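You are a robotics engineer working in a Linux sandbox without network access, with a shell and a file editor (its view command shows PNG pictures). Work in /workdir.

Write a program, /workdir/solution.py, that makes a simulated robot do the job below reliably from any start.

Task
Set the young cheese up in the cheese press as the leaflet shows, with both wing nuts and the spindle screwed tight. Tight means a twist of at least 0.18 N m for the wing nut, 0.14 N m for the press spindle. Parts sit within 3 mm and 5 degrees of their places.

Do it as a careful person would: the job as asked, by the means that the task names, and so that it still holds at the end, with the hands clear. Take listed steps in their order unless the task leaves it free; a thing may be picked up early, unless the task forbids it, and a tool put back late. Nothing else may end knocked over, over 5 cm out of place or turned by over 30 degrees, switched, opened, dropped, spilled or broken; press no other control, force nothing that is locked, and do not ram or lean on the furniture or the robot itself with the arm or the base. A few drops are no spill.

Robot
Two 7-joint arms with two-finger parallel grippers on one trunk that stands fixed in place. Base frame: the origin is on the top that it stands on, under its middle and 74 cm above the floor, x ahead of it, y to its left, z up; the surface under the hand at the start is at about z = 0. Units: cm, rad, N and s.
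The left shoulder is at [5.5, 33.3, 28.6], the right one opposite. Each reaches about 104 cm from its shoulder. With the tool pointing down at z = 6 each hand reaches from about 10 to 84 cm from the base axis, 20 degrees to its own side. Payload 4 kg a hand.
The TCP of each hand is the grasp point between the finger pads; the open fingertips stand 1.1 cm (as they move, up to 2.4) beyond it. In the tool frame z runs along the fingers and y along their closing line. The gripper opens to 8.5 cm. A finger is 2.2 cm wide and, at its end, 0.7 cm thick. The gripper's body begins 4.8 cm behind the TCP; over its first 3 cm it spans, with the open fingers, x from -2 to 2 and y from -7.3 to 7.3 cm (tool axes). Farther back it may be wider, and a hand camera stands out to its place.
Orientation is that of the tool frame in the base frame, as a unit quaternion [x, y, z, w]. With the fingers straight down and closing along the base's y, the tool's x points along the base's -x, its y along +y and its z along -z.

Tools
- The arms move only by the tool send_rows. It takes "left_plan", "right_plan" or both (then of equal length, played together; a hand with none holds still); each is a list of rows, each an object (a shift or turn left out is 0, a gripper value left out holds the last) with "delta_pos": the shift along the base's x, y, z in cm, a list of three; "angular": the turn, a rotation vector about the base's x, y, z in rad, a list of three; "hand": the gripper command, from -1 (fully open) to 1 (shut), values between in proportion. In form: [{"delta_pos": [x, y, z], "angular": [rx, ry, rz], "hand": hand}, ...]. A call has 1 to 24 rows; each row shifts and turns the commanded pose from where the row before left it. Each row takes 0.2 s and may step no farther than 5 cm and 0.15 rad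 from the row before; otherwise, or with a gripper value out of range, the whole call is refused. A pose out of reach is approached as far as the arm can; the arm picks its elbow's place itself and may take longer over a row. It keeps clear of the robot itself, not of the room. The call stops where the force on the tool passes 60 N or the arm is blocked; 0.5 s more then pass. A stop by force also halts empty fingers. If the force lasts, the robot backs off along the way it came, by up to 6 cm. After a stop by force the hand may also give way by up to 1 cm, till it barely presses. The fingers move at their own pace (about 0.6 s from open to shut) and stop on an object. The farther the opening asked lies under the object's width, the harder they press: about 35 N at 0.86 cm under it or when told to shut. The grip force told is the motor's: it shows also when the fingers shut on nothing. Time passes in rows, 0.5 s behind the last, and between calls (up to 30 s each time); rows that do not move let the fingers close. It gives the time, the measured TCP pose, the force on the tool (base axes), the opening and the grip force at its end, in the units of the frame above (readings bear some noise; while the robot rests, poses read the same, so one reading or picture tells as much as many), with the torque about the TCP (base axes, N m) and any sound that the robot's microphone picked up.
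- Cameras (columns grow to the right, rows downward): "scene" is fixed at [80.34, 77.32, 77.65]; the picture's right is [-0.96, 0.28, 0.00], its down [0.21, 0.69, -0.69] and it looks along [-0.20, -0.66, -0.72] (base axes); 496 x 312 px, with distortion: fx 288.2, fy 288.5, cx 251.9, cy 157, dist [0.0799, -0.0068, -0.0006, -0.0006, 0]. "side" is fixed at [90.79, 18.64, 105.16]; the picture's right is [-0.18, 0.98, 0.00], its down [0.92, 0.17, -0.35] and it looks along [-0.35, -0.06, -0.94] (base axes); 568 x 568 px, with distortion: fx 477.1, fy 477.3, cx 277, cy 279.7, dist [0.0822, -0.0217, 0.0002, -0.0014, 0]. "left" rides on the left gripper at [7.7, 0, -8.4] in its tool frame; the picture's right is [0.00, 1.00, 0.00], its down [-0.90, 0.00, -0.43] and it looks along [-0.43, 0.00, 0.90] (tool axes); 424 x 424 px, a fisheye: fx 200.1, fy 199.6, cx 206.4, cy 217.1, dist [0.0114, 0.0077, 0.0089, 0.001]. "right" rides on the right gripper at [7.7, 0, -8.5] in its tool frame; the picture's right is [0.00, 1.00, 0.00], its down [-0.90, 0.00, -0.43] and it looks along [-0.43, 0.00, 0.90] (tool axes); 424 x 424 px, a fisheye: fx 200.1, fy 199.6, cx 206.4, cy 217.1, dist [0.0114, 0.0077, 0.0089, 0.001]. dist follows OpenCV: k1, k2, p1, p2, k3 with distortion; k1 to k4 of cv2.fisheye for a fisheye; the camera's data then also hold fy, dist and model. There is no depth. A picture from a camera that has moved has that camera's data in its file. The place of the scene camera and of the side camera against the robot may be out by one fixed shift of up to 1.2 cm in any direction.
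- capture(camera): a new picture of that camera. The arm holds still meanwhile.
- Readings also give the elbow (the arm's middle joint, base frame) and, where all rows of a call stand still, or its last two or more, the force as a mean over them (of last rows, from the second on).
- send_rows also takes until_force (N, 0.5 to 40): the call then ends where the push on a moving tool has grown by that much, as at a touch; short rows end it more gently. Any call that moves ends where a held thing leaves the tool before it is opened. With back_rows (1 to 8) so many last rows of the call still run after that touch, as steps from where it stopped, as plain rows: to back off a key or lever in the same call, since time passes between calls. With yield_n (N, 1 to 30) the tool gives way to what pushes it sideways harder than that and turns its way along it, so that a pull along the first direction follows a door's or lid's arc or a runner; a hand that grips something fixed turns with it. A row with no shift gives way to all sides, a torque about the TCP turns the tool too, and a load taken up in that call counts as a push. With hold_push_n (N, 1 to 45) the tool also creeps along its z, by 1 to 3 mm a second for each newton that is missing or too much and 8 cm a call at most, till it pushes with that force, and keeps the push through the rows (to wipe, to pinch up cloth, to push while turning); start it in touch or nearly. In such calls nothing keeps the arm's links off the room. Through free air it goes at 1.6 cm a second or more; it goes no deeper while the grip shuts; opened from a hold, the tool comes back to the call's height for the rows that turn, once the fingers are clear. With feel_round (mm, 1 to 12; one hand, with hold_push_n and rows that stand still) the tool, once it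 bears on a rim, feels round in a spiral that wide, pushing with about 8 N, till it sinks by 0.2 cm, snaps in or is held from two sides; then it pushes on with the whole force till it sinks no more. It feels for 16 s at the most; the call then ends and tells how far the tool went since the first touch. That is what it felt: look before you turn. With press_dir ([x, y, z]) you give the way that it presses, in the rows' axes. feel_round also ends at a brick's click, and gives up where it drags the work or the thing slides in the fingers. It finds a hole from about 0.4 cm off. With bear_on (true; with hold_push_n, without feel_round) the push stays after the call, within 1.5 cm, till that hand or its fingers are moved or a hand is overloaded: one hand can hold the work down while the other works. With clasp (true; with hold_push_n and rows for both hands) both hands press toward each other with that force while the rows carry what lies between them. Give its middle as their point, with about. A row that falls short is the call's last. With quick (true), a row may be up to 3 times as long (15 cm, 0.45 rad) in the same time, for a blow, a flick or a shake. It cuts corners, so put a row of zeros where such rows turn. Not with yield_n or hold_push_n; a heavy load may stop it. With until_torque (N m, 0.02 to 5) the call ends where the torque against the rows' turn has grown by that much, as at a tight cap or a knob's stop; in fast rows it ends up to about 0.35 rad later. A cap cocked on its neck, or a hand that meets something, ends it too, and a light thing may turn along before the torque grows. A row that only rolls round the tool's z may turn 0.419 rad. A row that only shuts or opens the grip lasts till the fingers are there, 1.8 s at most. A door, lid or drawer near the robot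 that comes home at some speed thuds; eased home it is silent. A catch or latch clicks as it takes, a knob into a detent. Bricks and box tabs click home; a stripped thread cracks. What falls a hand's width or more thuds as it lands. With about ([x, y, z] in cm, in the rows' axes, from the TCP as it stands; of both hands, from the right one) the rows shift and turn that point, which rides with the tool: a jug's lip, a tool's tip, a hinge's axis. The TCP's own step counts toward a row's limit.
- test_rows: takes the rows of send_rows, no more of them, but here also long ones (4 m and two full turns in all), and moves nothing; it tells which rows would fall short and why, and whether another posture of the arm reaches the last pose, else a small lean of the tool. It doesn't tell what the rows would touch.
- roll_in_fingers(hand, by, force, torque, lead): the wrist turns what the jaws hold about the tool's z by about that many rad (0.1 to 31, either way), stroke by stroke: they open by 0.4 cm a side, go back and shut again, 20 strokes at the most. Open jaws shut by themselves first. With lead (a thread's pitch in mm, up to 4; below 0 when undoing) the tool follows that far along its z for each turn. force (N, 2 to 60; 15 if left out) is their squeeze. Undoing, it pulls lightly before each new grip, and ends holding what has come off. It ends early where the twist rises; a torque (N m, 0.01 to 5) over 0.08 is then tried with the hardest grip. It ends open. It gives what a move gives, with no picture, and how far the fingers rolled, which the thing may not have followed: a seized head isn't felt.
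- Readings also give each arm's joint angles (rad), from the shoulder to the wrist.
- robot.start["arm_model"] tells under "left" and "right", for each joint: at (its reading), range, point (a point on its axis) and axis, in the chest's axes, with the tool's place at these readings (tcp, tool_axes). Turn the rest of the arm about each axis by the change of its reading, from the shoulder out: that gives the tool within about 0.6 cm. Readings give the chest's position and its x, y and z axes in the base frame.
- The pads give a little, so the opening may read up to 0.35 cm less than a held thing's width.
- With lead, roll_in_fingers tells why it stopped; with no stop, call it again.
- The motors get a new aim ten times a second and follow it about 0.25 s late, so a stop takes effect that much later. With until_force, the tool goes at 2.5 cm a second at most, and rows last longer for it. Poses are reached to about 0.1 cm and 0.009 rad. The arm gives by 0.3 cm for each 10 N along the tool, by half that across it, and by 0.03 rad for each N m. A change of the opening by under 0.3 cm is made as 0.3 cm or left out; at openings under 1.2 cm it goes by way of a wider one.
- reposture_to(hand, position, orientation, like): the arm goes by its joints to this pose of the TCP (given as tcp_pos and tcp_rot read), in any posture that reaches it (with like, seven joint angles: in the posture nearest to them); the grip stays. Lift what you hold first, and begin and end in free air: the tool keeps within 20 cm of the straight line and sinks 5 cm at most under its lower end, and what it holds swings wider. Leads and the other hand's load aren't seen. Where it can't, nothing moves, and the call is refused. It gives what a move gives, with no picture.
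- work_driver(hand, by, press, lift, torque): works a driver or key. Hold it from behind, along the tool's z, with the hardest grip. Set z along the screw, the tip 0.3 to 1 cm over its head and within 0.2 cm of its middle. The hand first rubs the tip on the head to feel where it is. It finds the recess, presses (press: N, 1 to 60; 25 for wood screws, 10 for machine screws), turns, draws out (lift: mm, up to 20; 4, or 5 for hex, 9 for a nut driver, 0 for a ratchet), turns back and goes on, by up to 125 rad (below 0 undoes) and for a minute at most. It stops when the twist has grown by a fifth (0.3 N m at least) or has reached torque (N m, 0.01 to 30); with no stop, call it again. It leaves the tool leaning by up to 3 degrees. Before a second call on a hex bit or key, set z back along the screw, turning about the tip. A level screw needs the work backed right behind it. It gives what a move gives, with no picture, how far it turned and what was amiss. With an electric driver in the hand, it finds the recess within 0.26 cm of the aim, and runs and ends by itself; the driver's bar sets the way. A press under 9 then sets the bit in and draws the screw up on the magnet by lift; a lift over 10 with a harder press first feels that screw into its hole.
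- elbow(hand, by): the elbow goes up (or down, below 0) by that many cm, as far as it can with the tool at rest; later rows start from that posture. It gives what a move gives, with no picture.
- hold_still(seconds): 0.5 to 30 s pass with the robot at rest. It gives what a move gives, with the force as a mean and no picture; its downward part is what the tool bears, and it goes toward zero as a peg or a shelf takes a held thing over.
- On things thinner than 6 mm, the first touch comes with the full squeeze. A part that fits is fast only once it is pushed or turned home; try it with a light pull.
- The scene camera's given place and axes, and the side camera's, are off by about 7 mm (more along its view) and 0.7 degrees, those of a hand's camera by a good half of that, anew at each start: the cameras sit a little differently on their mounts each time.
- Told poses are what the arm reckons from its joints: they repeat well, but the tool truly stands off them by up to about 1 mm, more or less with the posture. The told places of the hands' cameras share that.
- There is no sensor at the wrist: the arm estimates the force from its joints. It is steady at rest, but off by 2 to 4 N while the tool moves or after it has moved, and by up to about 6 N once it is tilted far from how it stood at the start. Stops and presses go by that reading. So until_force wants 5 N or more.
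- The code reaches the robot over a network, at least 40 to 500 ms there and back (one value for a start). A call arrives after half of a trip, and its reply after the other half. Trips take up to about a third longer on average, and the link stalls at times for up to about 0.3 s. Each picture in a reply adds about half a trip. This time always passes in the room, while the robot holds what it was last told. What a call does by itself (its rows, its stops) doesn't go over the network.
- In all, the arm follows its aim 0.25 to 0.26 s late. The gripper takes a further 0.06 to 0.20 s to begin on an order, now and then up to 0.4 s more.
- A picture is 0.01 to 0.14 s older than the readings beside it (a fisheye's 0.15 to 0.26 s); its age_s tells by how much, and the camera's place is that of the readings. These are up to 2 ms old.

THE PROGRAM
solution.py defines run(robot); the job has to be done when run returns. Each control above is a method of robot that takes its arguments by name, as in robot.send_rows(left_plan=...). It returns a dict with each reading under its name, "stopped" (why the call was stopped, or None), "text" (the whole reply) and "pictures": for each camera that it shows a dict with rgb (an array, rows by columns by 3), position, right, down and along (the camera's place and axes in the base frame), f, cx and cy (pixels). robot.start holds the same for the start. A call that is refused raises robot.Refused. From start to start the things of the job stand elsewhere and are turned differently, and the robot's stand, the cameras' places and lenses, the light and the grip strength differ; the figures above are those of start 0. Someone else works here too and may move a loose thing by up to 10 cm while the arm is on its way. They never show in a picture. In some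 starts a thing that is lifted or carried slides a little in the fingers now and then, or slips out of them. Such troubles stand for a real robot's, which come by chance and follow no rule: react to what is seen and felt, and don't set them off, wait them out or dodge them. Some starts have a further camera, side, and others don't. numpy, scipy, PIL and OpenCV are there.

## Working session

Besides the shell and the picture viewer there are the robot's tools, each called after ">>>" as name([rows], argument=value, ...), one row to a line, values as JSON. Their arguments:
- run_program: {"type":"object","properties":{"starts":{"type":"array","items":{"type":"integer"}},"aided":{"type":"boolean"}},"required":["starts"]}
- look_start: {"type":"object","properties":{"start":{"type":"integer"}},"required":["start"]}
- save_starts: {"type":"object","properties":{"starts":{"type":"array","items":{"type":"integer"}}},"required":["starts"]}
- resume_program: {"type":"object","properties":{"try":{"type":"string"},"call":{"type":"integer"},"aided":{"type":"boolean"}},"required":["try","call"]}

Start 0 reads:
t: 0.0
left_tcp_pos: [42.07, 34.41, 28.28]
left_tcp_rot: [0.0, 1.0, 0.0, 0.0]
left_force: [0.0, 0.0, 0.0]
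left_wrist_torque: [0.0, 0.0, 0.0]
left_grip_width: 8.51
left_finger_force: 0.1
left_joint angles: [-1.012, 0.565, -1.506, 1.74, 0.574, 1.393, 2.546]
left_elbow: [16.71, 52.29, 64.41]
right_tcp_pos: [49.88, -33.5, 24.43]
right_tcp_rot: [0.0, 1.0, 0.0, 0.0]
right_force: [0.0, 0.0, 0.0]
right_wrist_torque: [0.0, 0.0, 0.0]
right_grip_width: 8.51
right_finger_force: 0.0
right_joint angles: [0.691, 0.522, 1.091, 1.641, -0.48, 1.278, -2.653]
right_elbow: [23.1, -20.01, 64.8]
chest position: [-0.02, -0.01, 28.59]
chest axes: [[1.0, 0.0, 0.0], [0.0, 1.0, 0.0], [0.0, 0.0, 1.0]]
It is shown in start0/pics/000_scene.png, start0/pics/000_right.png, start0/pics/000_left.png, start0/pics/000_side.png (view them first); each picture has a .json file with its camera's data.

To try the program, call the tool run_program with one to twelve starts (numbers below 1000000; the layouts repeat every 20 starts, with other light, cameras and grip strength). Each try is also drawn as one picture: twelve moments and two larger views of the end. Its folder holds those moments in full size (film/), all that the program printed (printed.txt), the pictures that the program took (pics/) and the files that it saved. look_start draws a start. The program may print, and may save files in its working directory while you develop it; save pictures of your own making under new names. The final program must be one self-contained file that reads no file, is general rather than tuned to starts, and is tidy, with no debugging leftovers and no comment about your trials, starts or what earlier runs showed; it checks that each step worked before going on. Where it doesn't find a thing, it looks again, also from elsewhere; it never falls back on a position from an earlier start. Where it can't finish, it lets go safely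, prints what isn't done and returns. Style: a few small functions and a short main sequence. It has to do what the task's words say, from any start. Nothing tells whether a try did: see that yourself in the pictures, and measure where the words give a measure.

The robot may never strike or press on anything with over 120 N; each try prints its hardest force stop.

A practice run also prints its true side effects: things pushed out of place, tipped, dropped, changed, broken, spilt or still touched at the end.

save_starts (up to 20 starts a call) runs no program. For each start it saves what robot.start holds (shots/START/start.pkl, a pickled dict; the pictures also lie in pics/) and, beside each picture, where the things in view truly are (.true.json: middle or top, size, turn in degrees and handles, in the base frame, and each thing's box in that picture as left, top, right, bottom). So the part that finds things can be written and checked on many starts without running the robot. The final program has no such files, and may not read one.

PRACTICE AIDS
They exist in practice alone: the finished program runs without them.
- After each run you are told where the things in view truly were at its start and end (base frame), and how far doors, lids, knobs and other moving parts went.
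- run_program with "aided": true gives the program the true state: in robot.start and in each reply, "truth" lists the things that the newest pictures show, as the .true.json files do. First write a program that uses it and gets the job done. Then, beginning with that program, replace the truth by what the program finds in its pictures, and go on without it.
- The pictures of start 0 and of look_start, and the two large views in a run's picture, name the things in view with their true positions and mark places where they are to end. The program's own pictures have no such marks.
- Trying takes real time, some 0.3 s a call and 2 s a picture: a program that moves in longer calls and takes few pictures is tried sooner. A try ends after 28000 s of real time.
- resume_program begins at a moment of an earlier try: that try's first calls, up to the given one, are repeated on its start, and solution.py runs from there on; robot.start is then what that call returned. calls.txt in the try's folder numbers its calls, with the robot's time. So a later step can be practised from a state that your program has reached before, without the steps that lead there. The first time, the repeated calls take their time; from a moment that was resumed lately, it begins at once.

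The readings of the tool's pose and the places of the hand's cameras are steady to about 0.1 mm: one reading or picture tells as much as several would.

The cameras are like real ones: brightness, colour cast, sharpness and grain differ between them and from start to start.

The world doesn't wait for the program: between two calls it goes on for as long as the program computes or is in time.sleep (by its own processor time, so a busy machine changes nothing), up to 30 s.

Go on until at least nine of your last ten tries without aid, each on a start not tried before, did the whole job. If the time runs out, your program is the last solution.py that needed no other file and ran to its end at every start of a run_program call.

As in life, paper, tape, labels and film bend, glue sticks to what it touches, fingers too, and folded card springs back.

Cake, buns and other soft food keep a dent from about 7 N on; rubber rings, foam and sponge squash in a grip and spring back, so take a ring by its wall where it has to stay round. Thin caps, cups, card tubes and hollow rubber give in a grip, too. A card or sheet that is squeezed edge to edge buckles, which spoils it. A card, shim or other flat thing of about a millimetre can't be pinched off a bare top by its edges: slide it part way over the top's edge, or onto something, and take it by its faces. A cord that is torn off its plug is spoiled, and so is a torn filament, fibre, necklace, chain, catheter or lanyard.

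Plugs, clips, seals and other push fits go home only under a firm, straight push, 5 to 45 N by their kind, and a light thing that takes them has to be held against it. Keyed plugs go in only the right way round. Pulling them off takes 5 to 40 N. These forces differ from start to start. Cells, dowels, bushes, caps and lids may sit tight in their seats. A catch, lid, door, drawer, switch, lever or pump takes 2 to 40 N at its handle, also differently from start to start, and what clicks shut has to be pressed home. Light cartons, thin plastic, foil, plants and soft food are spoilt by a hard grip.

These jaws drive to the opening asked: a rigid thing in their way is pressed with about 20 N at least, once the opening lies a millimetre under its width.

```bash
cd /workdir; ls -laR . | head -60; cat start0/pics/*.json; nproc; free -g; python3 -c "import cv2, numpy, scipy; print(cv2.__version__, numpy.__version__, scipy.__version__)"; python3 --version
```

```text
.:
total 16
drwxr-xr-x  4 agent agent 4096 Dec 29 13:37 .
drwxr-xr-x 22 root  root  4096 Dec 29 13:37 ..
drwxr-xr-x  2 agent agent 4096 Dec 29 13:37 pics
drwxr-xr-x  3 agent agent 4096 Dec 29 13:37 start0

./pics:
total 8
drwxr-xr-x 2 agent agent 4096 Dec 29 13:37 .
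drwxr-xr-x 4 agent agent 4096 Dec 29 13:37 ..

./start0:
total 12
drwxr-xr-x 3 agent agent 4096 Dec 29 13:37 .
drwxr-xr-x 4 agent agent 4096 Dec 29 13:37 ..
drwxr-xr-x 2 agent agent 4096 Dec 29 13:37 pics

./start0/pics:
total 1268
drwxr-xr-x 2 agent agent   4096 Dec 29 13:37 .
drwxr-xr-x 3 agent agent   4096 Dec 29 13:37 ..
-rw-r--r-- 1 agent agent    266 Jan  1  1970 000_left.json
-rw-r--r-- 1 agent agent 244547 Jan  1  1970 000_left.png
-rw-r--r-- 1 agent agent    267 Jan  1  1970 000_right.json
-rw-r--r-- 1 agent agent 259439 Jan  1  1970 000_right.png
-rw-r--r-- 1 agent agent    274 Jan  1  1970 000_scene.json
-rw-r--r-- 1 agent agent 276721 Jan  1  1970 000_scene.png
-rw-r--r-- 1 agent agent    275 Jan  1  1970 000_side.json
-rw-r--r-- 1 agent agent 483746 Jan  1  1970 000_side.png
{"position": [34.41, 34.31, 36.78], "right": [-0.0004, 1.0, 0.0006], "down": [0.9025, 0.0001, 0.4308], "along": [0.4308, 0.0008, -0.9025], "f": 200.1, "cx": 206.4, "cy": 217.1, "fy": 199.6, "dist": [0.0114, 0.0077, 0.0089, 0.001], "model": "fisheye", "age_s": 0.228}{"position": [42.21, -33.58, 32.97], "right": [-0.0008, 1.0, 0.0005], "down": [0.9027, 0.0004, 0.4303], "along": [0.4303, 0.0008, -0.9027], "f": 200.1, "cx": 206.4, "cy": 217.1, "fy": 199.6, "dist": [0.0114, 0.0077, 0.0089, 0.001], "model": "fisheye", "age_s": 0.234}{"position": [80.34, 77.32, 77.65], "right": [-0.959, 0.2835, 0.0], "down": [0.2053, 0.6944, -0.6897], "along": [-0.1955, -0.6614, -0.7241], "f": 288.2, "cx": 251.9, "cy": 157.0, "fy": 288.5, "dist": [0.0799, -0.0068, -0.0006, -0.0006, 0], "model": "radial", "age_s": 0.048}{"position": [90.79, 18.64, 105.16], "right": [-0.1787, 0.9839, 0.0], "down": [0.9205, 0.1672, -0.3531], "along": [-0.3474, -0.0631, -0.9356], "f": 477.1, "cx": 277.0, "cy": 279.7, "fy": 477.3, "dist":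 [0.0822, -0.0217, 0.0002, -0.0014, 0], "model": "radial", "age_s": 0.075}2
               total        used        free      shared  buff/cache   available
Mem:               3           0           3           0           0           3
Swap:              0           0           0
4.12.0 2.3.5 1.16.1
Python 3.13.15
```

View /workdir/start0/pics/000_scene.png

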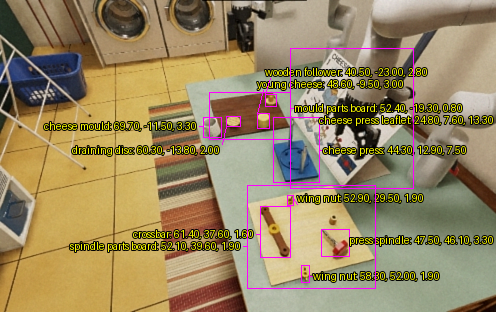

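View /workdir/start0/pics/000_side.png

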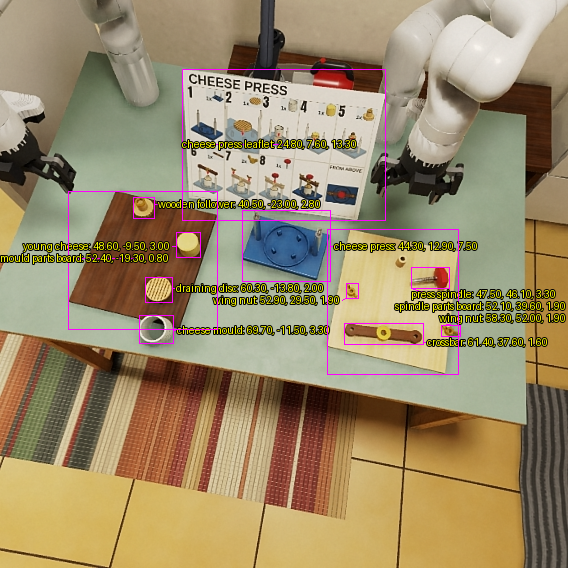

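View /workdir/start0/pics/000_left.png

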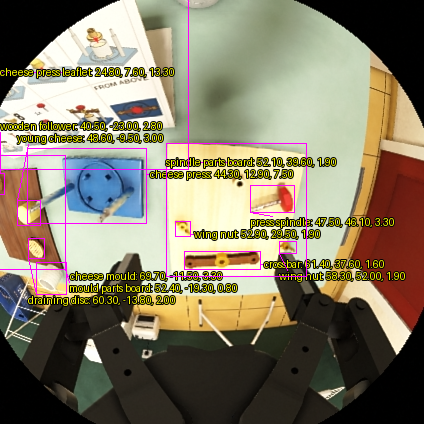

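View /workdir/start0/pics/000_right.png

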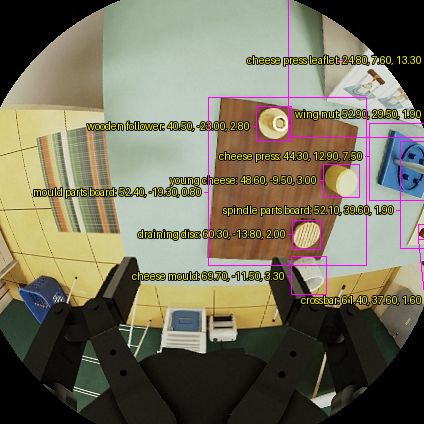

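>>> save_starts(starts=[0,1,2,3,4,5,6,7,8,9,10,11,12,13,14,15,16,17,18,19])

```text
shots/0: start.pkl, pics/000_scene.true.json, pics/000_right.true.json, pics/000_left.true.json, pics/000_side.true.json
shots/1: start.pkl, pics/000_scene.true.json, pics/000_right.true.json, pics/000_left.true.json, pics/000_side.true.json
shots/2: start.pkl, pics/000_scene.true.json, pics/000_right.true.json, pics/000_left.true.json, pics/000_side.true.json
shots/3: start.pkl, pics/000_scene.true.json, pics/000_right.true.json, pics/000_left.true.json, pics/000_side.true.json
shots/4: start.pkl, pics/000_scene.true.json, pics/000_right.true.json, pics/000_left.true.json, pics/000_side.true.json
shots/5: start.pkl, pics/000_scene.true.json, pics/000_right.true.json, pics/000_left.true.json, pics/000_side.true.json
shots/6: start.pkl, pics/000_scene.true.json, pics/000_right.true.json, pics/000_left.true.json, pics/000_side.true.json
shots/7: start.pkl, pics/000_scene.true.json, pics/000_right.true.json, pics/000_left.true.json, pics/000_side.true.json
shots/8: start.pkl, pics/000_scene.true.json, pics/000_right.true.json, pics/000_left.true.json, pics/000_side.true.json
shots/9: start.pkl, pics/000_scene.true.json, pics/000_right.true.json, pics/000_left.true.json, pics/000_side.true.json
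shots/10: start.pkl, pics/000_scene.true.json, pics/000_right.true.json, pics/000_left.true.json, pics/000_side.true.json
shots/11: start.pkl, pics/000_scene.true.json, pics/000_right.true.json, pics/000_left.true.json, pics/000_side.true.json
shots/12: start.pkl, pics/000_scene.true.json, pics/000_right.true.json, pics/000_left.true.json, pics/000_side.true.json
shots/13: start.pkl, pics/000_scene.true.json, pics/000_right.true.json, pics/000_left.true.json, pics/000_side.true.json
shots/14: start.pkl, pics/000_scene.true.json, pics/000_right.true.json, pics/000_left.true.json, pics/000_side.true.json
shots/15: start.pkl, pics/000_scene.true.json, pics/000_right.true.json, pics/000_left.true.json, pics/000_side.true.json
shots/16: start.pkl, pics/000_scene.true.json, pics/000_right.true.json, pics/000_left.true.json, pics/000_side.true.json
shots/17: start.pkl, pics/000_scene.true.json, pics/000_right.true.json, pics/000_left.true.json, pics/000_side.true.json
shots/18: start.pkl, pics/000_scene.true.json, pics/000_right.true.json, pics/000_left.true.json, pics/000_side.true.json
shots/19: start.pkl, pics/000_scene.true.json, pics/000_right.true.json, pics/000_left.true.json, pics/000_side.true.json
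```

```bash
cd /workdir; ls -la shots/0 shots/0/pics; cat shots/0/pics/000_side.true.json; python3 -c "
import pickle
s=pickle.load(open('shots/0/start.pkl','rb'))
for k,v in s.items():
    if k=='pictures':
        for c,p in v.items():
            print(c,{a:(b if a!='rgb' else b.shape) for a,b in p.items()})
    else: print(k,':',v)
"
```

```text
shots/0:
total 2472
drwxr-xr-x  3 agent agent    4096 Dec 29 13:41 .
drwxr-xr-x 22 agent agent    4096 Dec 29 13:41 ..
drwxr-xr-x  2 agent agent    4096 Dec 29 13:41 pics
-rw-r--r--  1 agent agent 2516231 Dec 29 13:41 start.pkl

shots/0/pics:
total 1260
drwxr-xr-x 2 agent agent   4096 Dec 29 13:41 .
drwxr-xr-x 3 agent agent   4096 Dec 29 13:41 ..
-rw-r--r-- 1 agent agent    266 Jan  1  1970 000_left.json
-rw-r--r-- 1 agent agent 237710 Jan  1  1970 000_left.png
-rw-r--r-- 1 agent agent   1966 Jan  1  1970 000_left.true.json
-rw-r--r-- 1 agent agent    267 Jan  1  1970 000_right.json
-rw-r--r-- 1 agent agent 253405 Jan  1  1970 000_right.png
-rw-r--r-- 1 agent agent   1917 Jan  1  1970 000_right.true.json
-rw-r--r-- 1 agent agent    274 Jan  1  1970 000_scene.json
-rw-r--r-- 1 agent agent 268545 Jan  1  1970 000_scene.png
-rw-r--r-- 1 agent agent   1973 Jan  1  1970 000_scene.true.json
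-rw-r--r-- 1 agent agent    275 Jan  1  1970 000_side.json
-rw-r--r-- 1 agent agent 480182 Jan  1  1970 000_side.png
-rw-r--r-- 1 agent agent   1974 Jan  1  1970 000_side.true.json
{"time_s": 0.0, "things": [{"name": "cheese press", "centre": [44.3, 12.9, 7.5], "size": [18.4, 12.0, 15.0], "yaw": -97.0, "tilt": 0, "foot_top_z": [0.0, 15.0], "box": [242, 210, 330, 281]}, {"name": "draining disc", "centre": [60.3, -13.8, 2.0], "size": [5.8, 5.8, 0.8], "yaw": 86.0, "tilt": 0, "foot_top_z": [1.6, 2.4], "box": [145, 277, 172, 302]}, {"name": "cheese mould", "centre": [69.7, -11.5, 3.3], "size": [5.8, 5.8, 5.6], "yaw": -109.0, "tilt": 11, "foot_top_z": [-0.1, 6.7], "box": [139, 315, 173, 343]}, {"name": "young cheese", "centre": [48.6, -9.5, 3.0], "size": [4.8, 4.8, 4.4], "yaw": -32.0, "tilt": 0, "foot_top_z": [0.8, 5.2], "box": [176, 232, 200, 257]}, {"name": "wooden follower", "centre": [40.5, -23.0, 2.8], "size": [4.9, 4.9, 3.9], "yaw": 67.0, "tilt": 0, "foot_top_z": [0.8, 4.7], "box": [133, 197, 154, 218]}, {"name": "crossbar", "centre": [61.4, 37.6, 1.6], "size": [16.8, 3.2, 1.6], "yaw": -86.0, "tilt": 0, "foot_top_z": [0.8, 2.4], "box": [344, 323, 423, 344]}, {"name": "press spindle", "centre": [47.5, 46.1, 3.3], "size": [5.0, 5.0, 7.7], "yaw": -72.0, "tilt": 90, "foot_top_z": [0.8, 5.8], "box": [411, 267, 449, 288]}, {"name": "wing nut", "centre": [52.9, 29.5, 1.9], "size": [4.0, 1.8, 2.1], "yaw": 43.0, "tilt": 0, "foot_top_z": [0.8, 2.9], "box": [346, 283, 358, 298]}, {"name": "wing nut", "centre": [58.3, 52.0, 1.9], "size": [4.0, 1.8, 2.1], "yaw": -108.0, "tilt": 0, "foot_top_z": [0.8, 2.9], "box": [441, 325, 460, 336]}, {"name": "mould parts board", "centre": [52.4, -19.3, 0.8], "size": [26.0, 29.6, 1.6], "yaw": 86.0, "tilt": 0, "foot_top_z": [0.0, 1.6], "box": [68, 191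, 217, 329]}, {"name": "spindle parts board", "centre": [52.1, 39.6, 1.9], "size": [26.0, 29.6, 3.8], "yaw": 87.0, "tilt": 0, "foot_top_z": [0.0, 3.8], "box": [327, 229, 458, 374]}, {"name": "cheese press leaflet", "centre": [24.8, 7.6, 13.3], "size": [42.0, 19.3, 26.5], "yaw": 92.0, "tilt": 0, "foot_top_z": [0.0, 26.5], "box": [182, 69, 385, 220]}]}stopped : None
text : t: 0.0
left_tcp_pos: [42.07, 34.41, 28.28]
left_tcp_rot: [0.0, 1.0, 0.0, 0.0]
left_force: [0.0, 0.0, 0.0]
left_wrist_torque: [0.0, 0.0, 0.0]
left_grip_width: 8.51
left_finger_force: 0.1
left_joint angles: [-1.012, 0.565, -1.506, 1.74, 0.574, 1.393, 2.546]
left_elbow: [16.71, 52.29, 64.41]
right_tcp_pos: [49.88, -33.5, 24.43]
right_tcp_rot: [0.0, 1.0, 0.0, 0.0]
right_force: [0.0, 0.0, 0.0]
right_wrist_torque: [0.0, 0.0, 0.0]
right_grip_width: 8.51
right_finger_force: 0.0
right_joint angles: [0.691, 0.522, 1.091, 1.641, -0.48, 1.278, -2.653]
right_elbow: [23.1, -20.01, 64.8]
chest position: [-0.02, -0.01, 28.59]
chest axes: [[1.0, 0.0, 0.0], [0.0, 1.0, 0.0], [0.0, 0.0, 1.0]]
t : 0.0
left_tcp_pos : [42.07, 34.41, 28.28]
left_tcp_rot : [0.0, 1.0, 0.0, 0.0]
left_force : [0.0, 0.0, 0.0]
left_wrist_torque : [0.0, 0.0, 0.0]
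left_grip_width : 8.51
left_finger_force : 0.1
left_joint angles : [-1.012, 0.565, -1.506, 1.74, 0.574, 1.393, 2.546]
left_elbow : [16.71, 52.29, 64.41]
right_tcp_pos : [49.88, -33.5, 24.43]
right_tcp_rot : [0.0, 1.0, 0.0, 0.0]
right_force : [0.0, 0.0, 0.0]
right_wrist_torque : [0.0, 0.0, 0.0]
right_grip_width : 8.51
right_finger_force : 0.0
right_joint angles : [0.691, 0.522, 1.091, 1.641, -0.48, 1.278, -2.653]
right_elbow : [23.1, -20.01, 64.8]
chest position : [-0.02, -0.01, 28.59]
chest axes : [[1.0, 0.0, 0.0], [0.0, 1.0, 0.0], [0.0, 0.0, 1.0]]
scene {'position': array([80.34, 77.32, 77.65]), 'right': array([-0.959 ,  0.2835,  0.    ]), 'down': array([ 0.2053,  0.6944, -0.6897]), 'along': array([-0.1955, -0.6614, -0.7241]), 'f': 288.2, 'cx': 251.9, 'cy': 157.0, 'fy': 288.5, 'dist': array([ 0.0799, -0.0068, -0.0006, -0.0006,  0.    ]), 'model': 'radial', 'age_s': 0.048, 'rgb': (312, 496, 3)}
right {'position': array([ 42.21, -33.58,  32.97]), 'right': array([-8.e-04,  1.e+00,  5.e-04]), 'down': array([9.027e-01, 4.000e-04, 4.303e-01]), 'along': array([ 4.303e-01,  8.000e-04, -9.027e-01]), 'f': 200.1, 'cx': 206.4, 'cy': 217.1, 'fy': 199.6, 'dist': array([0.0114, 0.0077, 0.0089, 0.001 ]), 'model': 'fisheye', 'age_s': 0.234, 'rgb': (424, 424, 3)}
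left {'position': array([34.41, 34.31, 36.78]), 'right': array([-4.e-04,  1.e+00,  6.e-04]), 'down': array([9.025e-01, 1.000e-04, 4.308e-01]), 'along': array([ 4.308e-01,  8.000e-04, -9.025e-01]), 'f': 200.1, 'cx': 206.4, 'cy': 217.1, 'fy': 199.6, 'dist': array([0.0114, 0.0077, 0.0089, 0.001 ]), 'model': 'fisheye', 'age_s': 0.228, 'rgb': (424, 424, 3)}
side {'position': array([ 90.79,  18.64, 105.16]), 'right': array([-0.1787,  0.9839,  0.    ]), 'down': array([ 0.9205,  0.1672, -0.3531]), 'along': array([-0.3474, -0.0631, -0.9356]), 'f': 477.1, 'cx': 277.0, 'cy': 279.7, 'fy': 477.3, 'dist': array([ 0.0822, -0.0217,  0.0002, -0.0014,  0.    ]), 'model': 'radial', 'age_s': 0.075, 'rgb': (568, 568, 3)}
arm_model : {'left': {'at': [-1.01229, 0.56566, -1.5057, 1.73992, 0.57474, 1.39295, 2.54626], 'range': [[-3.05433, 3.05433], [-2.19911, 2.19911], [-3.05433, 3.05433], [0.03491, 2.53073], [-3.05433, 3.05433], [-2.04204, 2.04204], [-3.05433, 3.05433]], 'point': [[6.0, 33.0, -12.83], [5.54, 33.28, 0.0], [10.98, 43.18, 17.77], [16.7, 52.27, 35.87], [33.44, 40.29, 32.53], [42.07, 34.43, 30.66], [42.06, 34.41, 13.91]], 'axis': [[0.0, 0.0, -1.0], [-0.848, 0.53, 0.0], [0.284, 0.4545, 0.8443], [0.3913, 0.7489, -0.5348], [0.815, -0.5519, -0.1765], [0.5607, 0.828, 0.0003], [0.0004, 0.0, -1.0]], 'slides': [False, False, False, False, False, False, False], 'tcp': [42.07, 34.41, -0.29], 'tool_axes': [[-1.0, -0.0001, -0.0004], [-0.0001, 1.0, 0.0], [0.0004, 0.0, -1.0]]}, 'right': {'at': [0.6915, 0.5222, 1.09048, 1.63991, -0.48066, 1.27688, -2.65325], 'range': [[-3.05433, 3.05433], [-2.19911, 2.19911], [-3.05433, 3.05433], [0.03491, 2.53073], [-3.05433, 3.05433], [-2.04204, 2.04204], [-3.05433, 3.05433]], 'point': [[6.0, -33.0, -12.83], [6.34, -33.41, 0.0], [14.83, -27.21, 18.24], [23.1, -19.98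, 36.19], [40.91, -28.8, 29.87], [49.88, -33.53, 26.8], [49.88, -33.51, 10.05]], 'axis': [[0.0, 0.0, 1.0], [-0.6377, 0.7703, 0.0], [-0.3842, -0.3181, -0.8667], [0.2974, 0.8461, -0.4423], [-0.8454, 0.4487, 0.2898], [0.4688, 0.8833, 0.0002], [0.0001, -0.0002, 1.0]], 'slides': [False, False, False, False, False, False, False], 'tcp': [49.88, -33.51, -4.15], 'tool_axes': [[-1.0, -0.0005, 0.0001], [-0.0005, 1.0, 0.0002], [-0.0001, 0.0002, -1.0]]}}
```

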